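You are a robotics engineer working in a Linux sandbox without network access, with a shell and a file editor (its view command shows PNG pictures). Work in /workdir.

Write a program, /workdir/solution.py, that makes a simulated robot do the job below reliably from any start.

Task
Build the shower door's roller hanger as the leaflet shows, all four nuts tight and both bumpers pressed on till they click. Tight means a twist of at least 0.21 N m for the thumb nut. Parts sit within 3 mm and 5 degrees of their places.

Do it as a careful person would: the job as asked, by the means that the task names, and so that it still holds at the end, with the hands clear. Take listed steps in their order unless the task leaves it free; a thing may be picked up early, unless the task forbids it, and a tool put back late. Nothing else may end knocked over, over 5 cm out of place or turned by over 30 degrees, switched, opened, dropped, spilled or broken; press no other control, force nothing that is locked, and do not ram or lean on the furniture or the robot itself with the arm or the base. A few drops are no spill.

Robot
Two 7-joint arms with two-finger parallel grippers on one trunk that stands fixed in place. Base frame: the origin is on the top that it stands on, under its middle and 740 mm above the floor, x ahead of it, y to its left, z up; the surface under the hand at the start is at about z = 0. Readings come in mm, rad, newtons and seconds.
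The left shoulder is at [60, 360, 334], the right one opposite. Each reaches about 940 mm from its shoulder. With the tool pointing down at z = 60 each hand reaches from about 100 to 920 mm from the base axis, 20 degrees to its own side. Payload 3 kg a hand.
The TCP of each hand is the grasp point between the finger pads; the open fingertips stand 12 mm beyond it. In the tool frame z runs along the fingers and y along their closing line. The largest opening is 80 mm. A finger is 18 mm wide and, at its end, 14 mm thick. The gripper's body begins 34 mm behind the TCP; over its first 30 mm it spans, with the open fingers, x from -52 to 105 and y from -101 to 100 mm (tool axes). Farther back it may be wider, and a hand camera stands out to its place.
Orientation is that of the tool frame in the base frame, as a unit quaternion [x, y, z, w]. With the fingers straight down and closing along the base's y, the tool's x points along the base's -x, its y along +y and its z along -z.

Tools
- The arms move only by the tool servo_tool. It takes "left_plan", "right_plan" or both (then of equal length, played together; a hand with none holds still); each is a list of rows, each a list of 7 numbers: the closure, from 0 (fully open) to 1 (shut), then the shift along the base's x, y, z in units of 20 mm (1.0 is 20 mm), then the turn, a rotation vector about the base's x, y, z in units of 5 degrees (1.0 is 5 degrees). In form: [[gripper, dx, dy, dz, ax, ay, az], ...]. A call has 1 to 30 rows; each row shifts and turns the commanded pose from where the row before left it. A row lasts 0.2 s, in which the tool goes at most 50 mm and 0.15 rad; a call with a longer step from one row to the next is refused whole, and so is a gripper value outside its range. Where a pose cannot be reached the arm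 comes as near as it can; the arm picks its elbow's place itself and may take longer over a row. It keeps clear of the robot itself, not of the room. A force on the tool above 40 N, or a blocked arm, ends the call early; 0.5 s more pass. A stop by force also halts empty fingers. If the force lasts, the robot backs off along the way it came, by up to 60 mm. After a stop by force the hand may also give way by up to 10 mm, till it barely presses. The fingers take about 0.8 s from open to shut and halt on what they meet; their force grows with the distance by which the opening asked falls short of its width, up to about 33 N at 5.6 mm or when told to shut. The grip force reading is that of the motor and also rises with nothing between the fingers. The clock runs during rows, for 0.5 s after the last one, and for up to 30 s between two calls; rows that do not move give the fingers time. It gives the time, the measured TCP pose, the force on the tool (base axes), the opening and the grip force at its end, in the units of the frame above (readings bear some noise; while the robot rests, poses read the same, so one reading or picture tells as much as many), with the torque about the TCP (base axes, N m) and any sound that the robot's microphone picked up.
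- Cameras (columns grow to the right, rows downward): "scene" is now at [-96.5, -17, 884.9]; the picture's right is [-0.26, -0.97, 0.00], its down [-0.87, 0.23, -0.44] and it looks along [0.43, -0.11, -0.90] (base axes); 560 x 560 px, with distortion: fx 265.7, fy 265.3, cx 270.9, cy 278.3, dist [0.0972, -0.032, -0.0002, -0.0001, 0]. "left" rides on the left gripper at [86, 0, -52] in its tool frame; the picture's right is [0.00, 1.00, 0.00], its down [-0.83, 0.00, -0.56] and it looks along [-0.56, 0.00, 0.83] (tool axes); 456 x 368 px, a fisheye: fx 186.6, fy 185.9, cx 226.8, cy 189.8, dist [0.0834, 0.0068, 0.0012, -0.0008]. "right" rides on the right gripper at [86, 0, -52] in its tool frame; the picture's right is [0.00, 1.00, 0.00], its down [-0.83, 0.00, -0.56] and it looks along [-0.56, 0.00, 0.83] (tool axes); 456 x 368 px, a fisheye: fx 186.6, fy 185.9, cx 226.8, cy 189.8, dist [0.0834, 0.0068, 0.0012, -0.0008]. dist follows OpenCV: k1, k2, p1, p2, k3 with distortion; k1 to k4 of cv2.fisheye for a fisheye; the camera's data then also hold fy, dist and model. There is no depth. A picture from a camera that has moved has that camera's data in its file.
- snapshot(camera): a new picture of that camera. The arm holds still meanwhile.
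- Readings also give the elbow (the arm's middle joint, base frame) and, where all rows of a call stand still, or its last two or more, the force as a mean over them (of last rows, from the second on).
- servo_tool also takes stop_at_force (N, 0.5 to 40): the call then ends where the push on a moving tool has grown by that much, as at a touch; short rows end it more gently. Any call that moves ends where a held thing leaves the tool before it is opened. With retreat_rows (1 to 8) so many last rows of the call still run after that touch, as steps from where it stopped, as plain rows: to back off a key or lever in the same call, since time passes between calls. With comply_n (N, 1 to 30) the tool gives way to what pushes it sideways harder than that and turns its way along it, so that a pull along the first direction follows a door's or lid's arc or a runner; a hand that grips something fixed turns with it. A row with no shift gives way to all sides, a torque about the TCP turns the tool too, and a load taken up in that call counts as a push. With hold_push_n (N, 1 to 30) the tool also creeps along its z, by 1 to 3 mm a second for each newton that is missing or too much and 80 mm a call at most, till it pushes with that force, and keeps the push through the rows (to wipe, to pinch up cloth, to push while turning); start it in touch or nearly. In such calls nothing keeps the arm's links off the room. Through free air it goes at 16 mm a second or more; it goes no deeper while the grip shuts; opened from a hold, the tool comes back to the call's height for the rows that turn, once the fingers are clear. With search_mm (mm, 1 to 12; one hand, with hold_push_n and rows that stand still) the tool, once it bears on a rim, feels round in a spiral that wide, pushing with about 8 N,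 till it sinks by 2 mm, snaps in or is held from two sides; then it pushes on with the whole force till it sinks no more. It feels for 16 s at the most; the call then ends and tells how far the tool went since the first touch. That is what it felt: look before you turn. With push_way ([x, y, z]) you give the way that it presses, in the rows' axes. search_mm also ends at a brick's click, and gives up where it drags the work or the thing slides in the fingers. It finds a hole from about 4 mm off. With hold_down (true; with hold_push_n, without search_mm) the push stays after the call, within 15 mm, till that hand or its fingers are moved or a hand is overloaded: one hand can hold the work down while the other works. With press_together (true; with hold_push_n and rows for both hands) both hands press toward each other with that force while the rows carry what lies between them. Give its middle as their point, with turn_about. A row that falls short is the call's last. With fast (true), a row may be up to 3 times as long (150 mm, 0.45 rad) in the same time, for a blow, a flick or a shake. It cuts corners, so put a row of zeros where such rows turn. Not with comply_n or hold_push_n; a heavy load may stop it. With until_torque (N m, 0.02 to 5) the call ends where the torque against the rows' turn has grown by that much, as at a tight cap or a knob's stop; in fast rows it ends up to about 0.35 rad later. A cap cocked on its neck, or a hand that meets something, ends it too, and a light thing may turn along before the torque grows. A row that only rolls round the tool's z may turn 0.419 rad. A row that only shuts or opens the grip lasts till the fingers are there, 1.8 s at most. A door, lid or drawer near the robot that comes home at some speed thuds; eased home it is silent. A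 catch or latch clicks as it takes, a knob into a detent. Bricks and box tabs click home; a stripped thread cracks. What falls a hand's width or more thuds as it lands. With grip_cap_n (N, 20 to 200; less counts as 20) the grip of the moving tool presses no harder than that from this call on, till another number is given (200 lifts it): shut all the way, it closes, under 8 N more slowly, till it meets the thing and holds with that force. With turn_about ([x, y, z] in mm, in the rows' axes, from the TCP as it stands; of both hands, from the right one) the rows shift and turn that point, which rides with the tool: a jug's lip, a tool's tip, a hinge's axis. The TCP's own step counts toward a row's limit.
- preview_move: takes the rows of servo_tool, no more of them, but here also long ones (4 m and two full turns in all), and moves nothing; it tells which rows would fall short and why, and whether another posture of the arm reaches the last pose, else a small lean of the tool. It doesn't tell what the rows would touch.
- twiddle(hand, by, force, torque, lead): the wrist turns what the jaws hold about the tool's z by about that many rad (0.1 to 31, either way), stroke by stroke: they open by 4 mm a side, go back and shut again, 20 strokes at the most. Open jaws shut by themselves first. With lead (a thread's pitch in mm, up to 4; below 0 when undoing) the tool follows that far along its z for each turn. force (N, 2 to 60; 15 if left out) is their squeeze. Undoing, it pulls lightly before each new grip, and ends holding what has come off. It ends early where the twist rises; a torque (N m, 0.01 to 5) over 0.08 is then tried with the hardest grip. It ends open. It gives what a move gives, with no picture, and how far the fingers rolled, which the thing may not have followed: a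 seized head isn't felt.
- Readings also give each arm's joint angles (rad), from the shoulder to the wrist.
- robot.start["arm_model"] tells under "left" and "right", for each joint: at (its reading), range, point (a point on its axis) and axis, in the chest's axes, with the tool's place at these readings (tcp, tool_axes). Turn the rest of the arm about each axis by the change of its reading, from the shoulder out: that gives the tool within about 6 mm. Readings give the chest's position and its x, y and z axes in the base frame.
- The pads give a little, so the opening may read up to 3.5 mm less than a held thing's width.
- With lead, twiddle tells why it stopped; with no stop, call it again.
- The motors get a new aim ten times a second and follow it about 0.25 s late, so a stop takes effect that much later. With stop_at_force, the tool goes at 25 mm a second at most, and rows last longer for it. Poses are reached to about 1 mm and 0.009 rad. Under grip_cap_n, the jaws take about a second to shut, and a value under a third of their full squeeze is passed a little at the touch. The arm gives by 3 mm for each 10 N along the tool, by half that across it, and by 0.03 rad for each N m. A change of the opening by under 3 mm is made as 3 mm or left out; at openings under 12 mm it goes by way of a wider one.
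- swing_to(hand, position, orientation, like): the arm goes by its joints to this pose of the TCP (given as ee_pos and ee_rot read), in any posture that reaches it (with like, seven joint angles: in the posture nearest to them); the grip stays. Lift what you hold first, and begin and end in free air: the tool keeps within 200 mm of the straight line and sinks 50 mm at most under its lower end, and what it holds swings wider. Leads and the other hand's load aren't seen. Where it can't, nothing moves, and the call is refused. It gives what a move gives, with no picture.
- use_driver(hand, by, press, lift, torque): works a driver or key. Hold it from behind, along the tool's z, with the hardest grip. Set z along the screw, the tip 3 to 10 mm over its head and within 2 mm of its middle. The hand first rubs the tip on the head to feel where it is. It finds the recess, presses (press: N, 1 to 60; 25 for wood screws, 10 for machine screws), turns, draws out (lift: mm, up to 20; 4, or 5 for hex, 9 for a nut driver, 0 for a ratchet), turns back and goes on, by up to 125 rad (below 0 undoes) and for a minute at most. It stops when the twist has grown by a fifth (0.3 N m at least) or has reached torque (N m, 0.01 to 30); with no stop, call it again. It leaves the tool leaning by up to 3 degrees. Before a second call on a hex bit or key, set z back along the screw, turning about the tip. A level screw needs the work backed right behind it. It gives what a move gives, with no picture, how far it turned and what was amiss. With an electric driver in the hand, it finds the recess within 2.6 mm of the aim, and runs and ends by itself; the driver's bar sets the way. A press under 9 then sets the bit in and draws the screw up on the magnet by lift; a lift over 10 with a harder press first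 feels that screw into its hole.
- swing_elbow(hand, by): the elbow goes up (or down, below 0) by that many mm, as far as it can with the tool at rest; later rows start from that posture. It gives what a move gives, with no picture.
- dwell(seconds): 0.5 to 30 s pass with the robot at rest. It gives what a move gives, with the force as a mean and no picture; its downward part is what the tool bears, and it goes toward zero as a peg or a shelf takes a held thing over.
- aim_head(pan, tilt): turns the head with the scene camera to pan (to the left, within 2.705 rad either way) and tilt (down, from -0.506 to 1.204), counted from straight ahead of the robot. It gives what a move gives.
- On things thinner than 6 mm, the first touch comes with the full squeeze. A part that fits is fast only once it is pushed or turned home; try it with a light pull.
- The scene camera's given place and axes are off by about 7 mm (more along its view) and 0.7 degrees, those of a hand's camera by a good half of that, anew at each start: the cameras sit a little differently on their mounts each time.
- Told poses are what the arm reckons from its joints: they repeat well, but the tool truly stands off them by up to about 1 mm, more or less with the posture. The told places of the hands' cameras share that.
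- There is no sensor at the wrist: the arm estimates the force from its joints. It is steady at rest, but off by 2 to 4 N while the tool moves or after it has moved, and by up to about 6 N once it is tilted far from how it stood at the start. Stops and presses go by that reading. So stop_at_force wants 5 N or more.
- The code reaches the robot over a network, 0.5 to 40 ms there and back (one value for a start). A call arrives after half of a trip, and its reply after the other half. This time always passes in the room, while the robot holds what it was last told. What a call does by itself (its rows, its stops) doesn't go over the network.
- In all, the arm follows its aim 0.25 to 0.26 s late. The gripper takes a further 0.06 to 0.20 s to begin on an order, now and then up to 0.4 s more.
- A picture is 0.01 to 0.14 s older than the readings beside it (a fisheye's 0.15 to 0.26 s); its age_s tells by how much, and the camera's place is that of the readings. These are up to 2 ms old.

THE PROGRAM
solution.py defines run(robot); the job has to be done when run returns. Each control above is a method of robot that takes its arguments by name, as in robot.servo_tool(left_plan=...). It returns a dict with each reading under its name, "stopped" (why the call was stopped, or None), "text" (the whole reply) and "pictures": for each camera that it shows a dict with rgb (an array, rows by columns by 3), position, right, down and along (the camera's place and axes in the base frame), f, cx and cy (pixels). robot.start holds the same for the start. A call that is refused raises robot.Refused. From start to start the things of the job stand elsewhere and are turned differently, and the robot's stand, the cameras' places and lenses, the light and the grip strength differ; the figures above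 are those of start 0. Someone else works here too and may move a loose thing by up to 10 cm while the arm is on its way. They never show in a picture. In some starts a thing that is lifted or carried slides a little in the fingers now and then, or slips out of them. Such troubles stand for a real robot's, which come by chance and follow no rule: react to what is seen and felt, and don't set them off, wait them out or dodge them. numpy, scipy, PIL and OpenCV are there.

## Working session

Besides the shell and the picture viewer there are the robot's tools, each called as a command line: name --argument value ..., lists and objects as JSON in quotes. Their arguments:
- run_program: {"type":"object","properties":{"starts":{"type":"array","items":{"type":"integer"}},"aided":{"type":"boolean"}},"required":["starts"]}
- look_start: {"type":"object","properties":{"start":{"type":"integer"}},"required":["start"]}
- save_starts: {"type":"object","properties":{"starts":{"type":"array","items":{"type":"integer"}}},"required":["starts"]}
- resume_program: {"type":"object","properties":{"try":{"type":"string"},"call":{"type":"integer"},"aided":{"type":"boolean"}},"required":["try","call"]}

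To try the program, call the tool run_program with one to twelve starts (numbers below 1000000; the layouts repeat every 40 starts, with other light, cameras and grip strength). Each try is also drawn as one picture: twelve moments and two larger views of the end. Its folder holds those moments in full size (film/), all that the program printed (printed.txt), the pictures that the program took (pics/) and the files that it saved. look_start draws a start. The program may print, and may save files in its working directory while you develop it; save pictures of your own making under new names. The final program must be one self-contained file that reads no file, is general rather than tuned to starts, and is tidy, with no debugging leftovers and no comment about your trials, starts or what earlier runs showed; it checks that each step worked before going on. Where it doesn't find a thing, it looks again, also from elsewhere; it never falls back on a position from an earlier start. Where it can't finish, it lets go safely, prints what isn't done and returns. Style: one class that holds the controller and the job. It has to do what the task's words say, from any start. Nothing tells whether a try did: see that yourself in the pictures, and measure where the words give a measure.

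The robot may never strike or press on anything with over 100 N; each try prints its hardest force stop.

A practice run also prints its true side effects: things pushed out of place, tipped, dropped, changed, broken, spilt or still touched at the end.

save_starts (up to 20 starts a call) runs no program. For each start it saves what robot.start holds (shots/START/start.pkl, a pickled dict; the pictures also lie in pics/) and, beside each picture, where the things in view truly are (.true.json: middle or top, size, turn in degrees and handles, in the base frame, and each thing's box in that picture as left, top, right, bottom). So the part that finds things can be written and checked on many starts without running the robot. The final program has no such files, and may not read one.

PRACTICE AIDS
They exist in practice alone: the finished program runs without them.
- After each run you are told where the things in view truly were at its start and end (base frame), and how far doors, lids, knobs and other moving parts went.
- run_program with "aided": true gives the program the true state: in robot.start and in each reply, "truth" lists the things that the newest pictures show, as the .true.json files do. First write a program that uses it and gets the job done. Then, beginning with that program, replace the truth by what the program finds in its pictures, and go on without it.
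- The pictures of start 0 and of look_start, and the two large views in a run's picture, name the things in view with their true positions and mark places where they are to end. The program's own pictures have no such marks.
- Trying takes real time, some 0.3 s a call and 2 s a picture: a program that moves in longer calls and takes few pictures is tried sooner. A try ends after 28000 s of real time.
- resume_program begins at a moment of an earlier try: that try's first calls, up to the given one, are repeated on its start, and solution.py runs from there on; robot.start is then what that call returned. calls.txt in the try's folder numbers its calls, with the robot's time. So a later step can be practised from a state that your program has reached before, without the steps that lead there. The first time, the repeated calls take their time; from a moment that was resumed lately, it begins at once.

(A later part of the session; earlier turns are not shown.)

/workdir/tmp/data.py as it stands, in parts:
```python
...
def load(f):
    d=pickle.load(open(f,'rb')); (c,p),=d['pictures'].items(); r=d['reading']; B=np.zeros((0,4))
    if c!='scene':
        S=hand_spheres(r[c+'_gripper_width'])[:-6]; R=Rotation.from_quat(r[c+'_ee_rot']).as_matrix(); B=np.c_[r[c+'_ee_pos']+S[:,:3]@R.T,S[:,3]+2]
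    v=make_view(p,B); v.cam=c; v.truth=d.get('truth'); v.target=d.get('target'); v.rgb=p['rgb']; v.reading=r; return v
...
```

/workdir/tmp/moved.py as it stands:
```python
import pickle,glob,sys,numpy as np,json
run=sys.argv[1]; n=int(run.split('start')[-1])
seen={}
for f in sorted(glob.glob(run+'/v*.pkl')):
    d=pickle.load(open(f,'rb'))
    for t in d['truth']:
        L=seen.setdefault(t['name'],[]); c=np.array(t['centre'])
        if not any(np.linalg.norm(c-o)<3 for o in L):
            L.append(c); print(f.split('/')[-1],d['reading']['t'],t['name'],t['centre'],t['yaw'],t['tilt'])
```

```bash
cd /workdir && ls runs/019_start28 | head -20; ls start0 start0/pics; cat runs/019_start28/log.txt | cut -c1-230 | tail -90
```

```text
calls.txt
film
film.png
log.txt
pics
printed.txt
solution.py
v001_calibrate.pkl
v002_calibrate.pkl
v003_calibrate.pkl
v004_look_from.pkl
v005_look_from.pkl
v006_look_from.pkl
v007_look_from.pkl
v008_look_from.pkl
v009_look_from.pkl
v010_look_from.pkl
v011_calibrate.pkl
v012_calibrate.pkl
v013_calibrate.pkl
start0:
pics

start0/pics:
000_left.json
000_left.png
000_right.json
000_right.png
000_scene.json
000_scene.png
1096 #767 STOPPED twiddle the twist at the wrist rose to the torque asked for t 1108.4 [212.2, -34.8, 41.7] [60.5, -839.5, 299.6]
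1108 #767 twiddle the twist at the wrist rose to the torque asked for 0.04 2
1111 #770 on stud right nut (clamp studs) 0.37 [ 0.   0.8 -1. ] 1.0
1111 #770 ===== left bumper
1116 #774   v99 map [483. -45. 111.] gas0 cla0 rol0 was0 bus0 sle0 nut0 bum2 cpu 0.14
1116 #774 seize left bumper [ 446.38 -127.37    8.36] axis [ 0.44  0.89 -0.06] score 0.68 yaw/lean [-116.4    0. ]
1122 #780 STOPPED servo_tool stopped in row 1 (left hand): the force on the tool passed its limit at 40 N (the readings are from after the stop); the commanded pose is now the measured one t 1122.5 [445.2, -127.4, 12.0] [60.5, -83
1122 #780 MISHAP the fingers did not close on the bumper
1129 #787   v100 map [ 446. -124.  224.] gas0 cla0 rol0 was0 bus0 sle0 nut0 bum2 cpu 1.03
1129 #787 ===== left bumper
1153 #795 on stud left bumper 0.13 [ 0.  0. -1.] 0.19
1156 #799 on stud left bumper 0.12 [ 0.8 -0.8  8. ] 0.0
1178 #807   v103 map [492. -30.  94.] gas0 cla0 rol0 was0 bus0 sle0 nut0 bum2 cpu 0.29
1178 #807 seize left bumper [ 444.25 -128.71    8.36] axis [ 0.45  0.89 -0.06] score 0.72 yaw/lean [-116.64  -12.  ]
1184 #812   width 14.7 [1.64 0.   5.42]
1185 #814   v104 pick in hand: truth-belief (tool) [ 0.8   0.84 -0.71] tilt 93
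1187 #815 set_down
1190 #819   v105 set_down in hand: truth-belief (tool) [ 1.02  0.43 -0.26] tilt 90
1190 #819   v105 map [447.   4. 100.] gas0 cla0 rol0 was0 bus0 sle0 nut0 bum1 cpu 0.64
1196 #825   v106 map [450.  10. 100.] gas0 cla0 rol0 was0 bus0 sle0 nut0 bum2 cpu 0.59
1200 #829   v107 map [462.  26.  68.] gas0 cla0 rol0 was0 bus0 sle0 nut0 bum3 cpu 0.35
1200 #829 seize left bumper [398.69 -80.21   8.36] axis [ 0.5   0.86 -0.06] score 0.69 yaw/lean [-120.  -25.]
1207 #835   width 14.7 [ 2.74 -0.    7.03]
1208 #837   v108 pick in hand: truth-belief (tool) [-0.3   0.74 -0.56] tilt 92
1209 #838 set_down
1214 #842   v109 set_down in hand: truth-belief (tool) [-0.22  0.11 -0.28] tilt 18
1214 #842   v109 map [398. -70. 165.] gas0 cla0 rol0 was0 bus0 sle0 nut0 bum2 cpu 0.86
1221 #848   v110 map [ 398. -104.  149.] gas0 cla0 rol0 was0 bus0 sle0 nut0 bum4 cpu 0.96
1224 #850 swing left
1236 #854   v111 map [313. -84. 117.] gas0 cla0 rol0 was0 bus0 sle0 nut0 bum4 cpu 0.77
1236 #854 seize right bumper [399.37 -83.23  11.  ] axis [0. 0. 1.] score 0.63 yaw/lean [0. 0.]
1244 #860   width 14.7 [0.91 0.   8.3 ]
1245 #862   v112 pick in hand: truth-belief (tool) [-0.62 -0.27  0.  ] tilt 0
1256 #868   v113 hover in hand: truth-belief (tool) [-0.45  0.39 -0.1 ] tilt 0
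1261 #873 lower left bumper 0.0 0.0 8.31 10
1265 #874 push 25 0.51 None
1268 #878 SOUND ['heard: snap']
1272 #878 push 34 -0.09 snap
1275 #881 on stud left bumper 0.59 [ 0.8 -0.8  0.5] 1.0
1275 #881 ===== right bumper
1303 #890   v115 map [ 255. -235.   76.] gas0 cla0 rol0 was0 bus0 sle0 nut0 bum2 cpu 0.54
1311 #894   v116 map [316.  50. 155.] gas0 cla0 rol0 was0 bus0 sle0 nut0 bum1 cpu 1.08
1311 #894 MISHAP no bumper can be reached
1317 #901   v117 map [313.  33. 224.] gas0 cla0 rol0 was0 bus0 sle0 nut0 bum2 cpu 1.17
1317 #901 ===== right bumper
1325 #905 on stud right bumper 0.08 [ 0.  -0.8 10.5] 0.0
1328 #909 on stud right bumper 0.09 [-0.8  0.8  7. ] 0.25
1334 #913   v120 map [313.  66. 120.] gas0 cla0 rol0 was0 bus0 sle0 nut0 bum2 cpu 1.63
1352 #921   v121 map [212. -13. 100.] gas0 cla0 rol0 was0 bus0 sle0 nut0 bum1 cpu 1.08
1352 #921 MISHAP no bumper can be reached
1360 #928   v122 map [236.  89. 221.] gas0 cla0 rol0 was0 bus0 sle0 nut0 bum1 cpu 1.13
1360 #928 ===== right bumper
1379 #936 on stud right bumper 0.1 [-0.8 -0.8  0.5] 0.19
1382 #940 on stud right bumper 0.16 [ 0.8 -0.8  4.5] 0.0
1382 #940 MISHAP no bumper can be reached
1387 #945   v125 map [231.  91. 224.] gas0 cla0 rol0 was0 bus0 sle0 nut0 bum1 cpu 0.84
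1387 #945 ===== right bumper
1395 #949 on stud right bumper 0.05 [ 0.8  0.8 -0.5] 0.12
1400 #953 on stud right bumper -0.02 [ 0.8 -0.8  3. ] 0.25
1400 #953 MISHAP no bumper can be reached
1405 #958   v128 map [234.  94. 223.] gas0 cla0 rol0 was0 bus0 sle0 nut0 bum1 cpu 1.01
1405 #958 ===== right bumper
1410 #962 on stud right bumper -0.0 [ 0.8 -0.8  3. ] 0.31
1415 #966 on stud right bumper 0.01 [0.8 0.8 6. ] 0.0
1415 #966 MISHAP no bumper can be reached
1419 #971   v131 map [232.  92. 224.] gas0 cla0 rol0 was0 bus0 sle0 nut0 bum1 cpu 0.54
1419 #971 ===== right bumper
1424 #975 on stud right bumper -0.01 [ 0.8 -0.8  9. ] 0.0
1430 #979 on stud right bumper 0.08 [ 0.8  0.  -1. ] 0.12
1430 #979 MISHAP no bumper can be reached
1436 #984   v134 map [236.  93. 224.] gas0 cla0 rol0 was0 bus0 sle0 nut0 bum1 cpu 0.77
1436 #984 ===== right bumper
1443 #988 on stud right bumper 0.09 [ 0.  -0.8  7.5] 0.31
1449 #992 on stud right bumper -0.03 [ 0.  -0.8  2.5] 0.12
1449 #992 MISHAP no bumper can be reached
1456 #997   v137 map [232.  90. 224.] gas0 cla0 rol0 was0 bus0 sle0 nut0 bum1 cpu 1.06
1456 #997 ===== right bumper
1460 #1001 on stud right bumper 0.1 [ 0.8 -0.8  5. ] 0.0
1464 #1005 on stud right bumper 0.09 [ 0.8  0.8 10. ] 0.0
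1464 #1005 MISHAP no bumper can be reached
1468 #1010   v140 map [231.  90. 224.] gas0 cla0 rol0 was0 bus0 sle0 nut0 bum1 cpu 0.87
1468 #1010 ===== right bumper
1473 #1014 on stud right bumper 0.03 [ 0.  -0.8  4.5] 0.0
1478 #1018 on stud right bumper 0.01 [ 0.8  0.  -1. ] 0.5
1478 #1018 MISHAP no bumper can be reached
1483 #1023   v143 map [234.  93. 223.] gas0 cla0 rol0 was0 bus0 sle0 nut0 bum1 cpu 1.07
1483 #1023 ===== right bumper
1487 #1027 on stud right bumper 0.01 [ 0.8 -0.8  8.5] 0.0
1493 #1031 on stud right bumper 0.12 [ 0.  -0.8 -1. ] 0.19
1493 #1031 MISHAP no bumper can be reached
```

View /workdir/start0/pics/000_scene.png

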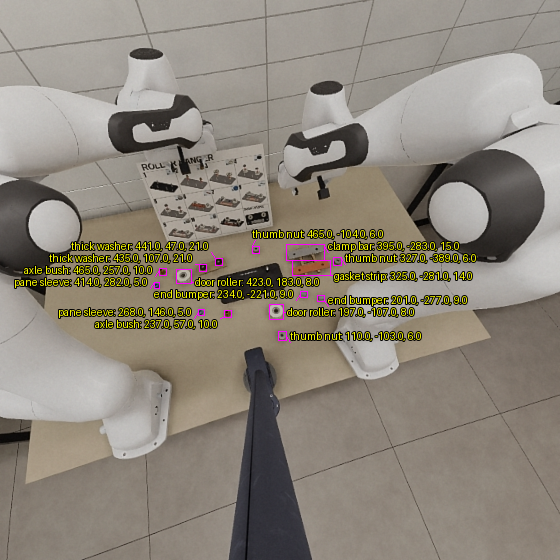

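```bash
cd /workdir && for s in 0 1 2 3 4 5 7 12 18 19 22 28; do echo "== $s"; grep -E "MISHAP|STOPPED servo|REFUSED" runs/019_start$s/log.txt | cut -c1-200 | awk '!seen[substr($0,index($0,$3),50)]++' | head -12; done
```

```text
== 0
== 1
196 #132 STOPPED servo_tool stopped in row 4 (right hand): the held thing left the tool; the commanded pose is now the measured one t 197.4 [60.3, 840.4, 299.1] [161.8, 120.5, 89.7]
197 #132 MISHAP the bush slipped out of the fingers
669 #449 MISHAP the gasket (clamp studs) is not seen in its seat
717 #484 STOPPED servo_tool stopped in row 5 (right hand): the held thing left the tool; the commanded pose is now the measured one t 718.2 [60.1, 840.2, 300.7] [308.6, 261.9, 84.3]
718 #484 MISHAP the sleeve slipped out of the fingers
1082 #842 MISHAP the left nut (clamp studs) does not tighten
1406 #1028 MISHAP no bumper can be reached
1620 #1201 MISHAP the bumper cannot be taken upright
== 2
607 #413 MISHAP the gasket (clamp studs) is not seen in its seat
797 #574 MISHAP the right sleeve (clamp studs) does not go on
1342 #946 MISHAP the bumper cannot be taken upright
== 3
426 #319 STOPPED servo_tool stopped in row 5 (right hand): the held thing left the tool; the commanded pose is now the measured one t 427.6 [59.3, 840.1, 300.4] [395.8, 47.7, 80.1]
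428 #319 MISHAP the nut slipped out of the fingers
453 #347 STOPPED servo_tool stopped in row 4 (right hand): the held thing left the tool; the commanded pose is now the measured one t 454.2 [59.2, 840.2, 300.3] [396.4, 48.1, 69.2]
734 #510 MISHAP the gasket (clamp studs) is not seen in its seat
1018 #684 MISHAP the sleeve cannot be taken upright
1451 #930 STOPPED servo_tool stopped in row 8 (left hand): the held thing left the tool; the commanded pose is now the measured one t 1454.0 [200.2, -159.7, 59.6] [60.2, -840.0, 299.7]
1454 #930 MISHAP the sleeve slipped out of the fingers
== 4
1034 #679 STOPPED servo_tool stopped in row 1 (left hand): the force on the tool passed its limit at 40 N (the readings are from after the stop); the commanded pose is now the measured one t 1034.8 [2
1196 #822 MISHAP the bumper cannot be taken upright
== 5
100 #68 STOPPED servo_tool stopped in row 4 (right hand): the held thing left the tool; the commanded pose is now the measured one t 101.0 [59.8, 839.7, 300.1] [462.5, 142.1, 89.8]
101 #68 MISHAP the bush slipped out of the fingers
157 #111 MISHAP no bush can be reached
== 7
585 #397 STOPPED servo_tool stopped in row 9 (left hand): the force on the tool passed its limit at 40 N (the readings are from after the stop); the commanded pose is now the measured one t 587.1 [296
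693 #481 STOPPED servo_tool stopped in row 4 (left hand): the held thing left the tool; the commanded pose is now the measured one t 694.2 [363.2, -282.0, 90.0] [59.7, -839.0, 300.6]
694 #481 MISHAP the clamp bar slipped out of the fingers
771 #541 STOPPED servo_tool stopped in row 5 (right hand): the held thing left the tool; the commanded pose is now the measured one t 773.2 [60.0, 839.7, 300.0] [521.5, -62.5, 89.5]
773 #541 MISHAP the nut slipped out of the fingers
1166 #787 MISHAP the left bumper is not seen in its seat
1208 #805 MISHAP no bumper can be reached
== 12
777 #548 MISHAP no nut can be reached
1071 #852 MISHAP the left nut (clamp studs) does not tighten
== 18
912 #605 MISHAP the fingers do not get down round the nut
1316 #881 MISHAP the bumper cannot be taken upright
== 19
142 #96 MISHAP the fingers do not get down round the bush
718 #490 MISHAP the gasket (clamp studs) is not seen in its seat
1262 #838 MISHAP the left bumper did not click
== 22
257 #177 STOPPED servo_tool stopped in row 6 (right hand): the arm was blocked (forearm on something outside); the commanded pose is now the measured one t 260.2 [60.6, 840.0, 299.9] [177.6, -66.4, 23
260 #177 MISHAP the right arm was stopped on its way
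447 #304 MISHAP no nut can be reached
761 #601 MISHAP the right nut (axle stud) does not tighten
1136 #947 STOPPED servo_tool stopped in row 13 (left hand): the force on the tool passed its limit at 40 N (the readings are from after the stop); the commanded pose is now the measured one t 1139.4 [
== 28
1008 #692 STOPPED servo_tool stopped in row 5 (left hand): the held thing left the tool; the commanded pose is now the measured one t 1009.8 [247.1, -51.0, 44.7] [60.5, -839.5, 299.8]
1020 #700 REFUSED servo_tool row 1 steps farther than a row can; nothing moved
1045 #723 MISHAP the hanger plate is not to be seen
1122 #780 STOPPED servo_tool stopped in row 1 (left hand): the force on the tool passed its limit at 40 N (the readings are from after the stop); the commanded pose is now the measured one t 1122.5 [4
1122 #780 MISHAP the fingers did not close on the bumper
1311 #894 MISHAP no bumper can be reached
```

```bash
cd /workdir && grep -h "in hand" runs/019_start*/log.txt | wc -l; python3 - <<'E'
import glob,re,numpy as np
for f in sorted(glob.glob('runs/019_start*/log.txt')):
    kind=None
    for l in open(f):
        if ' seize ' in l: kind=l.split()[4]
        m=re.search(r'(v\d+) (\w+) in hand: truth-belief \(tool\) \[(.*?)\] tilt (\d+)',l)
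        if m:
            d=np.array(m.group(3).split(),float)
            if abs(d[0]-0.3)>1.8 or abs(d[1])>1.6 or abs(d[2])>1.2 or (int(m.group(4))>1 and m.group(2)=='hover'): print(f[5:17],l.split()[0],kind,m.group(1),m.group(2),d,m.group(4))
E
```

```text
548
019_start0/l 219 washer v31 hover [-0.06 -0.09  0.1 ] 2
019_start0/l 949 bumper v86 pick [ 2.97 -0.2   2.54] 93
019_start0/l 956 bumper v87 set_down [ 3.17 -0.4   2.29] 11
019_start0/l 980 bumper v91 hover [ 0.99  0.37 -0.5 ] 2
019_start1/l 1348 bumper v100 pick [11.69  0.17 -3.14] 94
019_start1/l 1353 bumper v101 set_down [11.61  0.11 -3.71] 97
019_start1/l 1455 bumper v111 pick [ 2.14 -0.93 -0.89] 180
019_start1/l 1464 bumper v112 set_down [ 2.84  0.3  -1.63] 105
019_start1/l 1614 bumper v135 set_down [ 0.77  0.67 -1.42] 90
019_start1/l 1728 bumper v146 set_down [-2.16  0.52  0.01] 19
019_start12/ 262 washer v32 pick [-1.86  0.36 -0.5 ] 0
019_start12/ 267 washer v33 hover [-1.73  0.43 -0.19] 0
019_start12/ 297 washer v37 hover [-1.94  0.1  -0.39] 1
019_start12/ 648 sleeve v57 set_down [-1.79 -0.59  0.28] 0
019_start18/ 1137 bumper v95 pick [-0.1  -0.39 -1.64] 93
019_start18/ 1142 bumper v96 set_down [ 0.3   0.05 -1.73] 90
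019_start18/ 1176 bumper v103 pick [-4.42 -0.06 -1.65] 94
019_start18/ 1180 bumper v104 set_down [-4.34  0.13 -0.88] 90
019_start18/ 1280 bumper v112 pick [-0.18  0.58 -1.74] 93
019_start18/ 1284 bumper v113 set_down [ 0.65  0.59 -1.62] 90
019_start18/ 1303 bumper v116 pick [-1.84 -0.67 -0.38] 94
019_start18/ 1310 bumper v117 set_down [-2.23  0.1  -0.12] 90
019_start18/ 1362 bumper v124 hover [-0.04  0.35 -0.4 ] 2
019_start19/ 808 sleeve v80 pick [ 2.27  0.17 -1.03] 0
019_start19/ 814 sleeve v81 set_down [ 2.11  0.09 -0.51] 0
019_start19/ 1199 bumper v110 pick [-2.06 -0.45  0.25] 94
019_start19/ 1208 bumper v111 set_down [-1.79 -0.13  0.13] 19
019_start2/l 1168 bumper v99 pick [ 0.09  0.54 -2.44] 92
019_start2/l 1173 bumper v100 set_down [ 0.04  0.38 -2.81] 96
019_start2/l 1191 bumper v103 pick [ 0.33 -0.5  -1.7 ] 93
019_start2/l 1196 bumper v104 set_down [ 0.13  0.28 -1.4 ] 89
019_start2/l 1267 bumper v111 pick [ 0.12 -0.18 -1.66] 93
019_start2/l 1305 bumper v115 pick [-1.8   0.23 -1.64] 94
019_start2/l 1312 bumper v116 set_down [-3.31 -0.03 -1.63] 91
019_start2/l 1329 bumper v119 pick [-6.15  0.01  2.19] 93
019_start2/l 1336 bumper v120 set_down [-6.18  0.08  1.85] 18
019_start22/ 509 nut v47 pick [ 2.68 -0.2  -1.66] 0
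019_start22/ 520 nut v48 set_down [ 3.05  0.2  -1.37] 10
019_start22/ 1259 clamp v76 hover [-0.08 -0.36  1.9 ] 33
019_start28/ 708 sleeve v71 pick [-1.92 -0.27 -0.  ] 0
019_start28/ 714 sleeve v72 hover [-1.68  0.29 -0.2 ] 0
019_start3/l 378 washer v44 pick [ 0.35  0.53 -1.53] 1
019_start3/l 384 washer v45 set_down [ 0.96 -0.35 -1.53] 1
019_start3/l 722 gasket v71 hover [-0.66 -0.52  2.7 ] 1
019_start3/l 970 sleeve v93 set_down [2.55 0.16 0.01] 1
019_start4/l 1075 bumper v90 pick [ 6.15 -0.34  4.69] 91
019_start4/l 1082 bumper v91 set_down [ 6.27 -0.73  5.65] 17
019_start4/l 1127 bumper v99 set_down [ 2.27 -0.62 -0.39] 1
019_start4/l 1146 bumper v103 set_down [ 1.27 -0.1  -1.3 ] 0
019_start4/l 1447 bumper v144 pick [ 1.9   0.05 -1.32] 0
019_start4/l 1452 bumper v145 set_down [ 1.21 -0.9  -1.69] 0
019_start4/l 1537 bumper v160 pick [ 1.53  0.12 -1.59] 1
019_start4/l 1541 bumper v161 set_down [ 0.59 -0.11 -1.92] 0
019_start4/l 1689 bumper v183 pick [ 3.21 -0.16 -0.7 ] 0
019_start7/l 252 roller v33 set_down [ 0.99  0.48 -1.38] 10
019_start7/l 1121 bumper v102 pick [ 1.21 -0.42 -1.28] 93
019_start7/l 1128 bumper v103 set_down [ 0.34  0.43 -1.86] 18
```

```bash
cd /workdir && sed -n '/^1[0-9][0-9][0-9] /!d;p' runs/019_start28/log.txt | cut -c1-220 | head -32; echo; grep -n -B12 -A6 "^1034 #679" runs/019_start4/log.txt | cut -c1-220; echo;  grep -B14 -A8 "^585 #397" runs/019_start7/log.txt | cut -c1-220; echo; grep -B8 -A22 "^1136 #947" runs/019_start22/log.txt | cut -c1-220
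```

```text
1004 #688 stroke 5.21 38.05 39.27 [-2.8  -2.37  1.42] [-7.5, -5.8, 6.2]
1008 #692 STOPPED servo_tool stopped in row 5 (left hand): the held thing left the tool; the commanded pose is now the measured one t 1009.8 [247.1, -51.0, 44.7] [60.5, -839.5, 299.8]
1010 #692 stroke 1.99 39.75 39.27 [ 2.6  -4.67  2.42] [-0.2, -1.4, 0.5]
1012 #695 STOPPED twiddle the jaws are shut, and hold nothing t 1014.5 [246.9, -44.5, 42.1] [60.5, -839.5, 299.8]
1014 #695 twiddle the jaws are shut, and hold nothing 0.0 0
1018 #698 stroke 2.0 41.75 39.27 [-3.3  -7.07  2.02] [-0.4, -9.6, 6.4]
1020 #700 REFUSED servo_tool row 1 steps farther than a row can; nothing moved
1030 #707   v86 map [130. -25. 225.] gas0 cla0 rol0 was0 bus0 sle0 nut0 bum2 cpu 0.85
1030 #707 ===== right nut (clamp studs)
1045 #723 MISHAP the hanger plate is not to be seen
1050 #728   v91 map [128. -29. 224.] gas0 cla0 rol0 was0 bus0 sle0 nut1 bum1 cpu 0.78
1050 #728 ===== right nut (clamp studs)
1066 #744 MISHAP the hanger plate is not to be seen
1070 #749   v96 map [128. -28. 224.] gas0 cla0 rol0 was0 bus0 sle0 nut0 bum2 cpu 0.98
1070 #749 ===== right nut (clamp studs)
1078 #753 on stud right nut (clamp studs) 0.52 [0.8 0.  0.5] 1.0
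1078 #753 seize left nut [213.37 -35.17  35.02] axis [0. 0. 1.] score 0 yaw/lean [-195.    0.]
1086 #759   width 26.7 [-0.57  0.    7.28]
1087 #760 stroke 1.2 1.18 4.1 [ 0.83 -0.33  0.12] [4.2, 4.1, 2.6]
1093 #764 stroke 2.9 4.07 4.1 [-0.17  0.07  0.12] [1.2, 3.3, 4.4]
1096 #767 STOPPED twiddle the twist at the wrist rose to the torque asked for t 1108.4 [212.2, -34.8, 41.7] [60.5, -839.5, 299.6]
1108 #767 twiddle the twist at the wrist rose to the torque asked for 0.04 2
1111 #770 on stud right nut (clamp studs) 0.37 [ 0.   0.8 -1. ] 1.0
1111 #770 ===== left bumper
1116 #774   v99 map [483. -45. 111.] gas0 cla0 rol0 was0 bus0 sle0 nut0 bum2 cpu 0.14
1116 #774 seize left bumper [ 446.38 -127.37    8.36] axis [ 0.44  0.89 -0.06] score 0.68 yaw/lean [-116.4    0. ]
1122 #780 STOPPED servo_tool stopped in row 1 (left hand): the force on the tool passed its limit at 40 N (the readings are from after the stop); the commanded pose is now the measured one t 1122.5 [445.2, -127.4, 12.0] 
1122 #780 MISHAP the fingers did not close on the bumper
1129 #787   v100 map [ 446. -124.  224.] gas0 cla0 rol0 was0 bus0 sle0 nut0 bum2 cpu 1.03
1129 #787 ===== left bumper
1153 #795 on stud left bumper 0.13 [ 0.  0. -1.] 0.19
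1156 #799 on stud left bumper 0.12 [ 0.8 -0.8  8. ] 0.0

197-958 #635 seize left nut [ 199.7  -160.56    6.  ] axis [0. 0. 1.] score 0.67 yaw/lean [-150.    0.]
198-965 #641   width 26.6 [0.17 0.   8.2 ]
199-966 #643   v86 pick in hand: truth-belief (tool) [ 0.54 -0.03  0.  ] tilt 0
200-971 #648   v87 hover in hand: truth-belief (tool) [ 0.76 -0.08  0.3 ] tilt 0
201-975 #651 lower right nut (clamp studs) 0.0 0.0 7.32 11
202-976 #652 stroke 1.6 1.6 40.8 [1.03 1.94 6.82] [3.4, 5.8, 0.3]
203-985 #656 stroke 5.2 6.8 40.8 [-1.77 -1.96  5.52] [-1.2, -6.2, -0.6]
204-994 #660 stroke 5.21 12.0 40.8 [0.53 2.54 3.92] [1.0, 5.2, -3.0]
205-1003 #664 stroke 5.2 17.21 40.8 [ 0.23 -2.76  4.62] [-3.9, -6.2, -1.5]
206-1011 #668 stroke 5.21 22.42 40.8 [-0.57  4.14  2.62] [-3.1, 11.9, 3.5]
207-1020 #672 stroke 5.2 27.63 40.8 [-0.27 -3.66  0.72] [-2.3, -4.5, -5.5]
208-1029 #676 stroke 5.21 32.85 40.8 [-0.97  4.64  3.12] [-4.5, 15.8, 11.7]
209:1034 #679 STOPPED servo_tool stopped in row 1 (left hand): the force on the tool passed its limit at 40 N (the readings are from after the stop); the commanded pose is now the measured one t 1034.8 [245.3, 2.4, 40.8]
210-1038 #680 stroke 5.23 38.1 40.8 [-2.27 -1.26 -1.78] [-2.6, -3.3, -5.0]
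211-1045 #684 stroke 2.7 40.78 40.8 [-0.37 -2.56  1.32] [-11.9, -6.7, 6.3]
212-1047 #687 STOPPED twiddle the twist at the wrist rose to the torque asked for t 1059.7 [248.1, 5.5, 41.3] [59.7, -839.9, 299.5]
213-1060 #687 twiddle the twist at the wrist rose to the torque asked for 0.02 2
214-1062 #690 on stud right nut (clamp studs) 0.38 [ 0.   0.8 -0.5] 1.0
215-1062 #690 ===== left bumper

504 #353 stroke 5.4 24.24 39.05 [ 0.59 -0.85  1.77] [-1.3, -1.8, -0.5]
512 #357 stroke 5.4 29.64 39.05 [ 0.09 -0.65  1.17] [-1.8, -1.9, 2.1]
521 #361 stroke 5.4 35.05 39.05 [ 0.29 -0.75 -1.13] [0.7, -0.9, -0.8]
528 #365 stroke 4.0 39.05 39.05 [-0.01 -0.85 -0.33] [-1.8, 0.7, -1.3]
530 #368 STOPPED twiddle the twist at the wrist rose to the torque asked for t 543.3 [59.8, 840.3, 300.7] [356.0, -21.6, 46.7]
543 #368 twiddle the twist at the wrist rose to the torque asked for 0.04 2
546 #371 on stud right nut (axle stud) 0.43 [ 0.8  0.  -1. ] 1.0
546 #371 ===== gasket (clamp studs)
564 #378   v55 map [ 333. -182.  115.] gas1 cla1 rol0 was0 bus0 sle2 nut2 bum2 cpu 0.4
564 #378 seize left gasket [ 300.27 -250.85   14.  ] axis [0. 0. 1.] score 0.71 yaw/lean [-115.78    0.  ]
571 #384   width 31.0 [-0.48 -0.    9.5 ]
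572 #386   v56 pick in hand: truth-belief (tool) [-0.72  1.11  0.01] tilt 0
578 #391   v57 hover in hand: truth-belief (tool) [-0.89  0.03  0.5 ] tilt 0
585 #396 lower gasket (clamp studs) 0.0 0.0 8.89 31
585 #397 STOPPED servo_tool stopped in row 9 (left hand): the force on the tool passed its limit at 40 N (the readings are from after the stop); the commanded pose is now the measured one t 587.1 [296.4, 50.1, 20.2] [59.
587 #397 push 10 0.69 None
590 #401 on stud gasket (clamp studs) 0.66 [0. 0. 3.] 0.96
590 #401 ===== left sleeve (clamp studs)
608 #408   v59 map [331. 316. 113.] gas0 cla1 rol0 was0 bus0 sle2 nut2 bum2 cpu 0.15
608 #408 seize right sleeve [421.15 311.42   5.  ] axis [0. 0. 1.] score 0.65 yaw/lean [0. 0.]
614 #414   width 17.2 [0.28 0.   8.4 ]
615 #416   v60 pick in hand: truth-belief (tool) [ 0.05  1.02 -0.  ] tilt 0
621 #421   v61 hover in hand: truth-belief (tool) [-0.04  0.85  0.41] tilt 0

1111 #922 twiddle the twist at the wrist rose to the torque asked for 0.02 2
1114 #925 on stud right nut (axle stud) 0.54 [0. 0. 1.] 1.0
1114 #925 ===== gasket (clamp studs)
1118 #929   v58 map [ 155. -115.  119.] gas1 cla1 rol0 was0 bus0 sle2 nut2 bum2 cpu 1.1
1118 #929 seize left gasket [  99.06 -182.45   14.  ] axis [0. 0. 1.] score 0.69 yaw/lean [-130.4    0. ]
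1126 #935   width 30.8 [-0.29  0.    9.7 ]
1127 #937   v59 pick in hand: truth-belief (tool) [ 0.3  -0.25  0.  ] tilt 0
1132 #942   v60 hover in hand: truth-belief (tool) [-0.85 -0.11  0.1 ] tilt 0
1136 #947 STOPPED servo_tool stopped in row 13 (left hand): the force on the tool passed its limit at 40 N (the readings are from after the stop); the commanded pose is now the measured one t 1139.4 [177.1, 37.4, 20.6] [
1139 #947 lower gasket (clamp studs) 0.0 0.0 0.45 31
1143 #951 on stud gasket (clamp studs) 0.61 [0.8 0.  2. ] 0.93
1143 #951 ===== left sleeve (clamp studs)
1148 #955   v62 map [516. 394. 109.] gas0 cla1 rol0 was0 bus0 sle2 nut2 bum2 cpu 0.2
1148 #955 seize left sleeve [454.64 330.36   5.  ] axis [0. 0. 1.] score 0.62 yaw/lean [-135.    0.]
1152 #958   width 16.8 [0.01 0.   8.  ]
1153 #960   v63 pick in hand: truth-belief (tool) [ 0.  -0.7  0. ] tilt 0
1160 #965   v64 hover in hand: truth-belief (tool) [ 0.65 -0.35  0.7 ] tilt 0
1167 #970 lower left sleeve (clamp studs) 0.0 0.0 3.2 27
1169 #971 push 10 0.0 None
1172 #975 on stud left sleeve (clamp studs) 0.45 [0.8 0.  0. ] 0.69
1172 #975 ===== right sleeve (clamp studs)
1187 #982   v66 map [350. 286.  60.] gas0 cla1 rol0 was0 bus0 sle1 nut2 bum2 cpu 0.23
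1187 #982 seize right sleeve [269.68 366.24   5.  ] axis [0. 0. 1.] score 0.49 yaw/lean [135. -25.]
1194 #988   width 16.8 [ 4.86 -0.    9.43]
1195 #990   v67 pick in hand: truth-belief (tool) [ 1.64 -0.16 -0.77] tilt 0
1196 #991 set_down
1201 #995   v68 set_down in hand: truth-belief (tool) [ 0.99  0.4  -1.14] tilt 0
1201 #995   v68 map [440. 113.  64.] gas0 cla1 rol0 was0 bus0 sle0 nut2 bum2 cpu 0.3
1206 #1001   v69 map [457. 103.  60.] gas0 cla1 rol0 was0 bus0 sle1 nut2 bum2 cpu 0.39
1210 #1005   v70 map [400.  88. 101.] gas0 cla1 rol0 was0 bus0 sle1 nut2 bum2 cpu 0.44
1210 #1005 seize right sleeve [360.52 159.53   5.  ] axis [0. 0. 1.] score 0.64 yaw/lean [120.   0.]
```

```bash
cd /workdir && grep -B45 "^1082 #842 MISHAP" runs/019_start1/log.txt | cut -c1-170 | awk 'NR<22 || NR>40'; echo; grep -A25 "^1082 #842 MISHAP" runs/019_start1/log.txt | cut -c1-170; echo;  grep -B75 "^761 #601 MISHAP" runs/019_start22/log.txt | cut -c1-170 | head -30
```

```text
915 #663 stroke 0.01 0.07 41.41 [-0.08  0.12  8.24] [-1.1, -0.2, -2.8]
919 #667 stroke 0.0 0.07 41.41 [ 0.42 -0.08  7.24] [-3.4, -0.5, -0.4]
922 #671 stroke 0.01 0.08 41.41 [-0.08  0.12  8.24] [-1.2, -2.4, 1.3]
926 #675 stroke 0.01 0.09 41.41 [-0.28 -0.08  7.64] [-1.1, -4.2, -1.9]
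930 #679 stroke 0.0 0.09 41.41 [0.12 0.52 7.24] [-1.8, -1.2, -1.2]
933 #683 stroke 0.0 0.09 41.41 [ 0.32 -0.08  8.24] [-2.3, -3.1, 1.5]
937 #687 stroke 0.0 0.09 41.41 [-0.28  0.32  7.34] [-0.5, -0.3, -3.6]
941 #691 stroke 0.0 0.1 41.41 [-0.18 -0.28  7.84] [-1.4, -0.3, 1.5]
946 #695 stroke 0.0 0.1 41.41 [-0.08 -0.08  7.14] [-0.8, 0.5, -2.0]
949 #699 stroke 0.0 0.1 41.41 [-0.18 -0.18  7.84] [0.2, 0.7, -4.4]
953 #703 stroke 0.0 0.1 41.41 [ 0.12 -0.28  7.24] [-3.3, -4.7, -3.9]
956 #707 stroke 0.0 0.11 41.41 [-0.08 -0.48  8.34] [-3.8, -1.1, 3.2]
960 #711 stroke 0.0 0.11 41.41 [0.22 0.52 7.04] [-2.1, -0.9, -2.1]
964 #715 stroke 0.0 0.11 41.41 [-0.18 -0.28  7.34] [-2.4, 0.4, -1.6]
968 #719 stroke 0.0 0.11 41.41 [0.12 0.32 7.54] [-1.2, 0.5, -1.7]
972 #723 stroke 0.0 0.11 41.41 [0.02 0.32 7.44] [0.3, 3.2, -1.7]
976 #727 stroke 0.0 0.11 41.41 [0.52 0.32 7.84] [-2.5, 0.5, -1.9]
980 #731 stroke 0.0 0.11 41.41 [ 0.22 -0.28  7.44] [-0.9, 1.2, 0.5]
985 #735 stroke 0.0 0.12 41.41 [0.12 0.72 7.54] [-0.8, -0.9, -1.8]
988 #739 stroke 0.0 0.12 41.41 [ 0.02 -0.18  7.94] [-1.3, -0.6, -1.8]
992 #743 stroke 0.0 0.12 41.41 [-0.08  0.12  7.54] [-0.5, 0.7, -1.6]
1065 #823 stroke 0.01 0.23 41.41 [ 0.42 -0.08  7.94] [-0.9, 0.1, 1.2]
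1069 #827 stroke 0.01 0.24 41.41 [-0.28  0.32  7.44] [-0.7, 1.7, -2.9]
1072 #831 stroke 0.0 0.24 41.41 [-0.08 -0.48  7.44] [-5.3, -3.7, -1.6]
1076 #835 stroke 0.01 0.25 41.41 [0.02 0.12 7.24] [-1.5, 0.3, -2.5]
1079 #839 stroke 0.01 0.26 41.41 [0.12 0.22 7.54] [-2.8, -1.4, -3.5]
1082 #842 MISHAP the left nut (clamp studs) does not tighten

1082 #842 MISHAP the left nut (clamp studs) does not tighten
1089 #849   v90 map [195.  25. 227.] gas0 cla0 rol0 was0 bus0 sle0 nut1 bum2 cpu 0.39
1089 #849 ===== left nut (clamp studs)
1097 #853 swing left
1109 #858 on stud left nut (clamp studs) 0.46 [0.8 0.  8.5] 1.0
1109 #858 seize right nut [295.   147.07  41.94] axis [0. 0. 1.] score 0 yaw/lean [0. 0.]
1116 #864   width 27.1 [-0.6   0.    7.96]
1117 #865 stroke 0.8 0.81 44.93 [-0.4   0.73  8.24] [-3.7, 3.6, 0.0]
1126 #869 stroke 5.4 6.21 44.93 [ 1.   -0.67  7.14] [6.7, -3.1, 0.2]
1135 #873 stroke 5.41 11.62 44.93 [ 0.2  -0.47  6.14] [4.5, -1.0, -0.2]
1144 #877 stroke 5.4 17.01 44.93 [-0.   -0.37  4.44] [4.3, -1.4, 1.0]
1154 #881 stroke 5.4 22.42 44.93 [-0.4  -0.87  2.74] [4.4, -1.9, -0.1]
1163 #885 stroke 5.41 27.83 44.93 [-3.    1.23  3.94] [-4.5, 4.0, 1.1]
1172 #889 stroke 5.4 33.23 44.93 [-0.1   0.13 -0.36] [-5.0, 3.7, 0.2]
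1182 #893 stroke 5.4 38.62 44.93 [ 2.1  -2.07  1.44] [-2.9, -4.4, 0.9]
1191 #897 stroke 5.39 44.02 44.93 [-1.8  -0.37 -0.66] [-1.9, -2.6, -0.2]
1196 #901 stroke 2.0 46.03 44.93 [ 0.9  -1.47 -0.06] [-1.8, -1.5, 0.0]
1199 #904 STOPPED twiddle the twist at the wrist rose to the torque asked for t 1212.0 [60.2, 840.6, 299.8] [294.2, 146.7, 42.0]
1212 #904 twiddle the twist at the wrist rose to the torque asked for 0.02 2
1214 #907 on stud left nut (clamp studs) 0.42 [0.8 0.  0.5] 1.0
1214 #907 ===== right nut (clamp studs)
1234 #915   v93 map [ 234. -142.  117.] gas0 cla0 rol0 was0 bus0 sle0 nut1 bum2 cpu 0.39
1234 #915 seize left nut [ 191.12 -218.16    6.  ] axis [0. 0. 1.] score 0.63 yaw/lean [-120.    0.]
1239 #918   width 26.5 [-0.36  0.    8.2 ]
1240 #920   v94 pick in hand: truth-belief (tool) [1.53 0.26 0.  ] tilt 0
1246 #925   v95 hover in hand: truth-belief (tool) [ 0.91 -0.29 -0.6 ] tilt 0

480 #314 on stud right nut (axle stud) 0.23 [-0.8  0.  -1. ] 0.6
504 #322   v46 map [ 64. -88.  47.] gas1 cla1 rol0 was0 bus0 sle2 nut3 bum2 cpu 0.93
504 #322 seize right nut [   4.16 -190.16    6.  ] axis [0. 0. 1.] score 0.38 yaw/lean [240. -32.]
508 #325   width 26.5 [4.98 0.   8.09]
509 #327   v47 pick in hand: truth-belief (tool) [ 2.68 -0.2  -1.66] tilt 0
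511 #328 set_down
520 #333   v48 set_down in hand: truth-belief (tool) [ 3.05  0.2  -1.37] tilt 10
520 #333   v48 map [291. 200.  73.] gas1 cla1 rol0 was0 bus0 sle2 nut2 bum2 cpu 0.17
526 #339   v49 map [307. 200.  69.] gas1 cla1 rol0 was0 bus0 sle2 nut3 bum2 cpu 0.37
530 #343   v50 map [260. 141. 102.] gas1 cla1 rol0 was0 bus0 sle2 nut3 bum2 cpu 0.56
530 #343 seize right nut [201.89 200.22   6.  ] axis [0. 0. 1.] score 0.57 yaw/lean [135.   0.]
537 #349   width 27.0 [ 0.34 -0.    8.5 ]
538 #351   v51 pick in hand: truth-belief (tool) [ 0.94  0.45 -0.  ] tilt 0
544 #356   v52 hover in hand: truth-belief (tool) [ 1.03 -0.03 -0.4 ] tilt 0
549 #361 lower right nut (axle stud) 0.0 0.0 6.96 11
550 #362 stroke 0.0 0.0 39.0 [-0.2   0.05  8.06] [-3.2, -1.5, 0.8]
553 #366 stroke 0.0 0.0 39.0 [-0.2  -0.15  7.16] [0.4, -1.9, 1.0]
557 #370 stroke 0.0 0.01 39.0 [-0.3   0.45  7.06] [-2.6, -2.4, 1.1]
561 #374 stroke 0.0 0.01 39.0 [-0.1   0.35  6.96] [0.9, -3.0, 1.2]
565 #378 stroke 0.0 0.02 39.0 [ 0.   -0.05  7.76] [0.2, -7.8, 9.6]
570 #382 stroke 0.0 0.02 39.0 [-0.6   0.25  6.56] [1.0, -2.0, 1.2]
574 #386 stroke 0.0 0.02 39.0 [ 0.1  -0.25  7.66] [-2.2, -4.5, 9.1]
577 #390 stroke 0.0 0.02 39.0 [-0.3   0.55  6.46] [-1.8, -3.6, 2.1]
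582 #394 stroke 0.0 0.03 39.0 [ 0.2  -0.45  7.46] [1.1, -5.2, 2.8]
585 #398 stroke 0.0 0.04 39.0 [ 0.6  -0.35  7.06] [1.7, -4.8, 2.1]
589 #402 stroke 0.0 0.04 39.0 [ 0.1  -0.25  6.96] [1.7, -4.9, 4.6]
592 #406 stroke 0.0 0.04 39.0 [ 0.   -0.35  6.96] [1.6, -4.4, 1.4]
596 #410 stroke 0.0 0.04 39.0 [-0.1   0.65  7.46] [-0.4, -2.5, 6.0]
599 #414 stroke 0.0 0.04 39.0 [ 0.2  -0.45  7.16] [1.2, -1.5, 0.7]
603 #418 stroke 0.0 0.04 39.0 [0.   0.45 6.86] [1.7, -1.2, 0.4]
```

```bash
cd /workdir && cat tmp/reach.py | head -50; ls shots/0 shots/0/pics; python3 -c "
import json;d=json.load(open('shots/0/pics/'+[f for f in __import__('os').listdir('shots/0/pics') if 'scene' in f and 'true' in f][0]));print(type(d)); print(json.dumps(d)[:1500])"; grep -B6 -A12 "^257 #177" runs/019_start22/log.txt | cut -c1-260;  grep -B4 -A12 "v76 hover" runs/019_start22/log.txt | cut -c1-260
```

```text
import json,numpy as np
rows=[]
for i in range(40):
    th={}
    for c in ['scene','left','right']:
        for t in json.load(open(f'shots/{i}/pics/000_{c}.true.json'))['things']:
            th[(t['name'],tuple(t['centre']))]=t
    for t in th.values():
        p=np.array(t['centre'][:2]); dl=np.hypot(*(p-[60,360])); dr=np.hypot(*(p-[60,-360]))
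        rows.append((min(dl,dr),max(dl,dr),i,t['name'],t['centre']))
rows.sort()
print(sum(r[0]<280 for r in rows),len(rows))
for r in rows:
    if (r[0]<280 and r[1]>740) or r[0]<190 or r[4][0]<80: print(round(r[0]),round(r[1]),*r[2:])
shots/0:
pics
start.pkl

shots/0/pics:
000_left.json
000_left.png
000_left.true.json
000_right.json
000_right.png
000_right.true.json
000_scene.json
000_scene.png
000_scene.true.json
<class 'dict'>
{"time_s": 0.0, "things": [{"name": "gasket strip", "centre": [325.0, -281.0, 14.0], "size": [140.0, 32.0, 4.0], "yaw": -91.0, "tilt": 0, "foot_top_z": [12.0, 16.0], "box": [292, 260, 330, 275]}, {"name": "clamp bar", "centre": [395.0, -283.0, 15.0], "size": [140.0, 32.0, 6.0], "yaw": -91.0, "tilt": 0, "foot_top_z": [12.0, 18.0], "box": [286, 244, 324, 260]}, {"name": "axle bush", "centre": [465.0, 257.0, 10.0], "size": [22.0, 22.0, 20.0], "yaw": -117.0, "tilt": 0, "foot_top_z": [0.0, 20.0], "box": [159, 268, 166, 275]}, {"name": "door roller", "centre": [423.0, 183.0, 8.0], "size": [50.0, 50.0, 16.0], "yaw": 113.0, "tilt": 0, "foot_top_z": [0.0, 16.0], "box": [176, 269, 191, 283]}, {"name": "thick washer", "centre": [435.0, 107.0, 21.0], "size": [27.0, 27.0, 5.0], "yaw": -84.0, "tilt": 0, "foot_top_z": [18.0, 23.0], "box": [199, 264, 206, 271]}, {"name": "pane sleeve", "centre": [414.0, 282.0, 5.0], "size": [18.0, 18.0, 10.0], "yaw": 167.0, "tilt": 0, "foot_top_z": [0.0, 10.0], "box": [154, 282, 159, 288]}, {"name": "axle bush", "centre": [237.0, 57.0, 10.0], "size": [22.0, 22.0, 20.0], "yaw": -16.0, "tilt": 0, "foot_top_z": [0.0, 20.0], "box": [224, 310, 231, 317]}, {"name": "door roller", "centre": [197.0, -107.0, 8.0], "size": [50.0, 50.0, 16.0], "yaw": 2.0, "tilt": 0, "foot_top_z": [0.0, 16.0], "box": [269, 304, 283, 319]}, {"name": "thick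 washer", "centre": [441.0, 47.0, 21.0], "size": [27.0, 27.0, 5.0], "yaw": -84.0, "tilt": 0, "foot_top_z": [18.0, 23.0], "box": [215, 
239 #159   width 49.0 [-0.47  0.    5.5 ]
240 #161   v27 pick in hand: truth-belief (tool) [-0.32  0.19 -0.  ] tilt 0
246 #166   v28 hover in hand: truth-belief (tool) [-0.23 -0.4  -0.4 ] tilt 0
253 #171 lower right roller (axle stud) 0.0 0.0 0.43 33
257 #175 on stud right roller (axle stud) 0.65 [ 0.  -0.8  1. ] 1.0
257 #175 ===== left washer (axle stud)
257 #177 STOPPED servo_tool stopped in row 6 (right hand): the arm was blocked (forearm on something outside); the commanded pose is now the measured one t 260.2 [60.6, 840.0, 299.9] [177.6, -66.4, 230.1]
260 #177 MISHAP the right arm was stopped on its way
262 #179 ===== left washer (axle stud)
265 #183 on stud left washer (axle stud) 0.26 [ 0.   0.8 -1. ] 0.0
268 #187 on stud left washer (axle stud) 0.24 [ 0.   0.8 -1. ] 0.0
275 #191   v32 map [356.  71. 119.] gas1 cla1 rol0 was2 bus0 sle2 nut4 bum2 cpu 0.48
275 #191 seize right washer [438.11  52.    20.5 ] axis [0. 0. 1.] score 0.57 yaw/lean [-15.   0.]
280 #195   width 25.5 [-0.42 -0.   10.  ]
282 #197   v33 pick in hand: truth-belief (tool) [ 0.11 -0.23 -0.5 ] tilt 0
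286 #202   v34 hover in hand: truth-belief (tool) [-0.12 -0.15 -0.6 ] tilt 0
293 #207 lower left washer (axle stud) 0.0 0.0 0.02 16
296 #211 on stud left washer (axle stud) 0.47 [ 0.8 -0.8 -1. ] 0.85
296 #211 ===== right washer (axle stud)
1245 #1030   v74 map [ 208. -161.  118.] gas0 cla1 rol0 was0 bus0 sle0 nut2 bum2 cpu 0.71
1245 #1030 seize left clamp bar [ 152.11 -227.65   15.  ] axis [0. 0. 1.] score 0.57 yaw/lean [-130.37    0.  ]
1252 #1036   width 31.5 [-0.1  0.   9.1]
1253 #1038   v75 pick in hand: truth-belief (tool) [ 0.36 -0.29  0.  ] tilt 0
1259 #1043   v76 hover in hand: truth-belief (tool) [-0.08 -0.36  1.9 ] tilt 33
1264 #1048 lower clamp bar (clamp studs) 0.0 0.0 12.86 17
1269 #1053 lower clamp bar (clamp studs) 1.2 0.0 21.26 17
1275 #1058 lower clamp bar (clamp studs) -1.2 0.0 0.86 17
1278 #1062 on stud clamp bar (clamp studs) 0.6 [0.8 0.  1. ] 1.0
1278 #1062 ===== left nut (clamp studs)
1288 #1066 swing left
1294 #1066 MISHAP no nut can be reached
1314 #1068 ===== left nut (clamp studs)
1318 #1072 on stud left nut (clamp studs) 0.05 [-0.8 -0.8 -1. ] 0.65
1322 #1076 on stud left nut (clamp studs) 0.02 [ 0.8 -0.8  0. ] 0.75
1349 #1083   v80 map [-35. -76. 143.] gas0 cla0 rol0 was0 bus0 sle0 nut2 bum2 cpu 0.53
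1349 #1083 seize left nut [-11.31 -95.6    6.  ] axis [0. 0. 1.] score 0.57 yaw/lean [-45.  30.]
```

```bash
cd /workdir && cat runs/019_start*/log.txt | grep "  preview" | sed -E 's/^[0-9]+ #[0-9]+ +//; s/-?[0-9]+(\.[0-9]+)?/N/g' | cut -c1-175 | sort | uniq -c | sort -rn | head -30; python3 tmp/moved.py runs/019_start12 | head -20
```

```text
      5 preview right right hand would fall short: row N (row N: the arm would meet the robot's body; short by N mm and N rad; no clear posture reaches the last pose from here; it doe
      4 preview left_ left hand would fall short: row N, N (row N: the arm would meet the other arm; short by N mm and N rad; another posture of the arm reaches the last pose)
      4 preview left_ left hand would fall short: row N (row N: the arm would meet the robot's body; short by N mm and N rad; no clear posture reaches the last pose from here; it does
      4 preview left_ left hand would fall short: row N (row N: the arm would meet the other arm; short by N mm and N rad; another posture of the arm reaches the last pose)
      3 preview right right hand would fall short: row N, N, N (row N: the arm would meet the robot's body; short by N mm and N rad; another posture of the arm reaches the last pose)
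      2 preview left_ left hand would fall short: row N, N, N (row N: the arm would meet the other arm; short by N mm and N rad; another posture of the arm reaches the last pose)
      1 preview right right hand would fall short: row N, N, N (row N: the arm would meet the robot's body; short by N mm and N rad; no clear posture reaches the last pose from here; 
      1 preview right right hand would fall short: row N, N, N (row N: the arm would meet the other arm; short by N mm and N rad; another posture of the arm reaches the last pose)
      1 preview right right hand would fall short: row N, N (row N: the arm would meet the robot's body; short by N mm and N rad; no clear posture reaches the last pose from here; it 
      1 preview right right hand would fall short: row N, N (row N: the arm would meet the robot's body; short by N mm and N rad; another posture of the arm reaches the last pose)
v001_calibrate.pkl 13.0 gasket strip [343.0, -189.0, 14.0] -68.0 0
v001_calibrate.pkl 13.0 clamp bar [408.0, -163.0, 15.0] -68.0 0
v001_calibrate.pkl 13.0 axle bush [446.0, 283.0, 10.0] 19.0 0
v001_calibrate.pkl 13.0 door roller [161.0, -81.0, 8.0] 72.0 0
v001_calibrate.pkl 13.0 thick washer [336.0, 316.0, 21.0] -64.0 0
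v001_calibrate.pkl 13.0 pane sleeve [253.0, 400.0, 5.0] -134.0 0
v001_calibrate.pkl 13.0 axle bush [485.0, 454.0, 10.0] -152.0 0
v001_calibrate.pkl 13.0 door roller [441.0, 374.0, 8.0] 46.0 0
v001_calibrate.pkl 13.0 thick washer [362.0, 262.0, 21.0] -64.0 0
v001_calibrate.pkl 13.0 pane sleeve [228.0, 280.0, 5.0] 152.0 0
v001_calibrate.pkl 13.0 thumb nut [259.0, -366.0, 6.0] 125.0 0
v001_calibrate.pkl 13.0 thumb nut [93.0, 2.0, 6.0] -66.0 0
v001_calibrate.pkl 13.0 end bumper [260.0, -260.0, 9.0] 47.0 93
v001_calibrate.pkl 13.0 thumb nut [42.0, -250.0, 6.0] -129.0 0
v001_calibrate.pkl 13.0 thumb nut [432.0, -302.0, 6.0] -43.0 0
v001_calibrate.pkl 13.0 end bumper [247.0, -106.0, 9.0] -86.0 93
v017_hover.pkl 129.7 axle bush [307.0, 119.0, 80.0] 149.0 0
v018_fasten.pkl 139.0 axle bush [306.0, 120.0, 18.0] 149.0 0
v021_hover.pkl 157.4 axle bush [306.0, -20.0, 81.0] 64.0 0
v022_fasten.pkl 183.0 axle bush [306.0, -20.0, 18.0] 63.0 0
```

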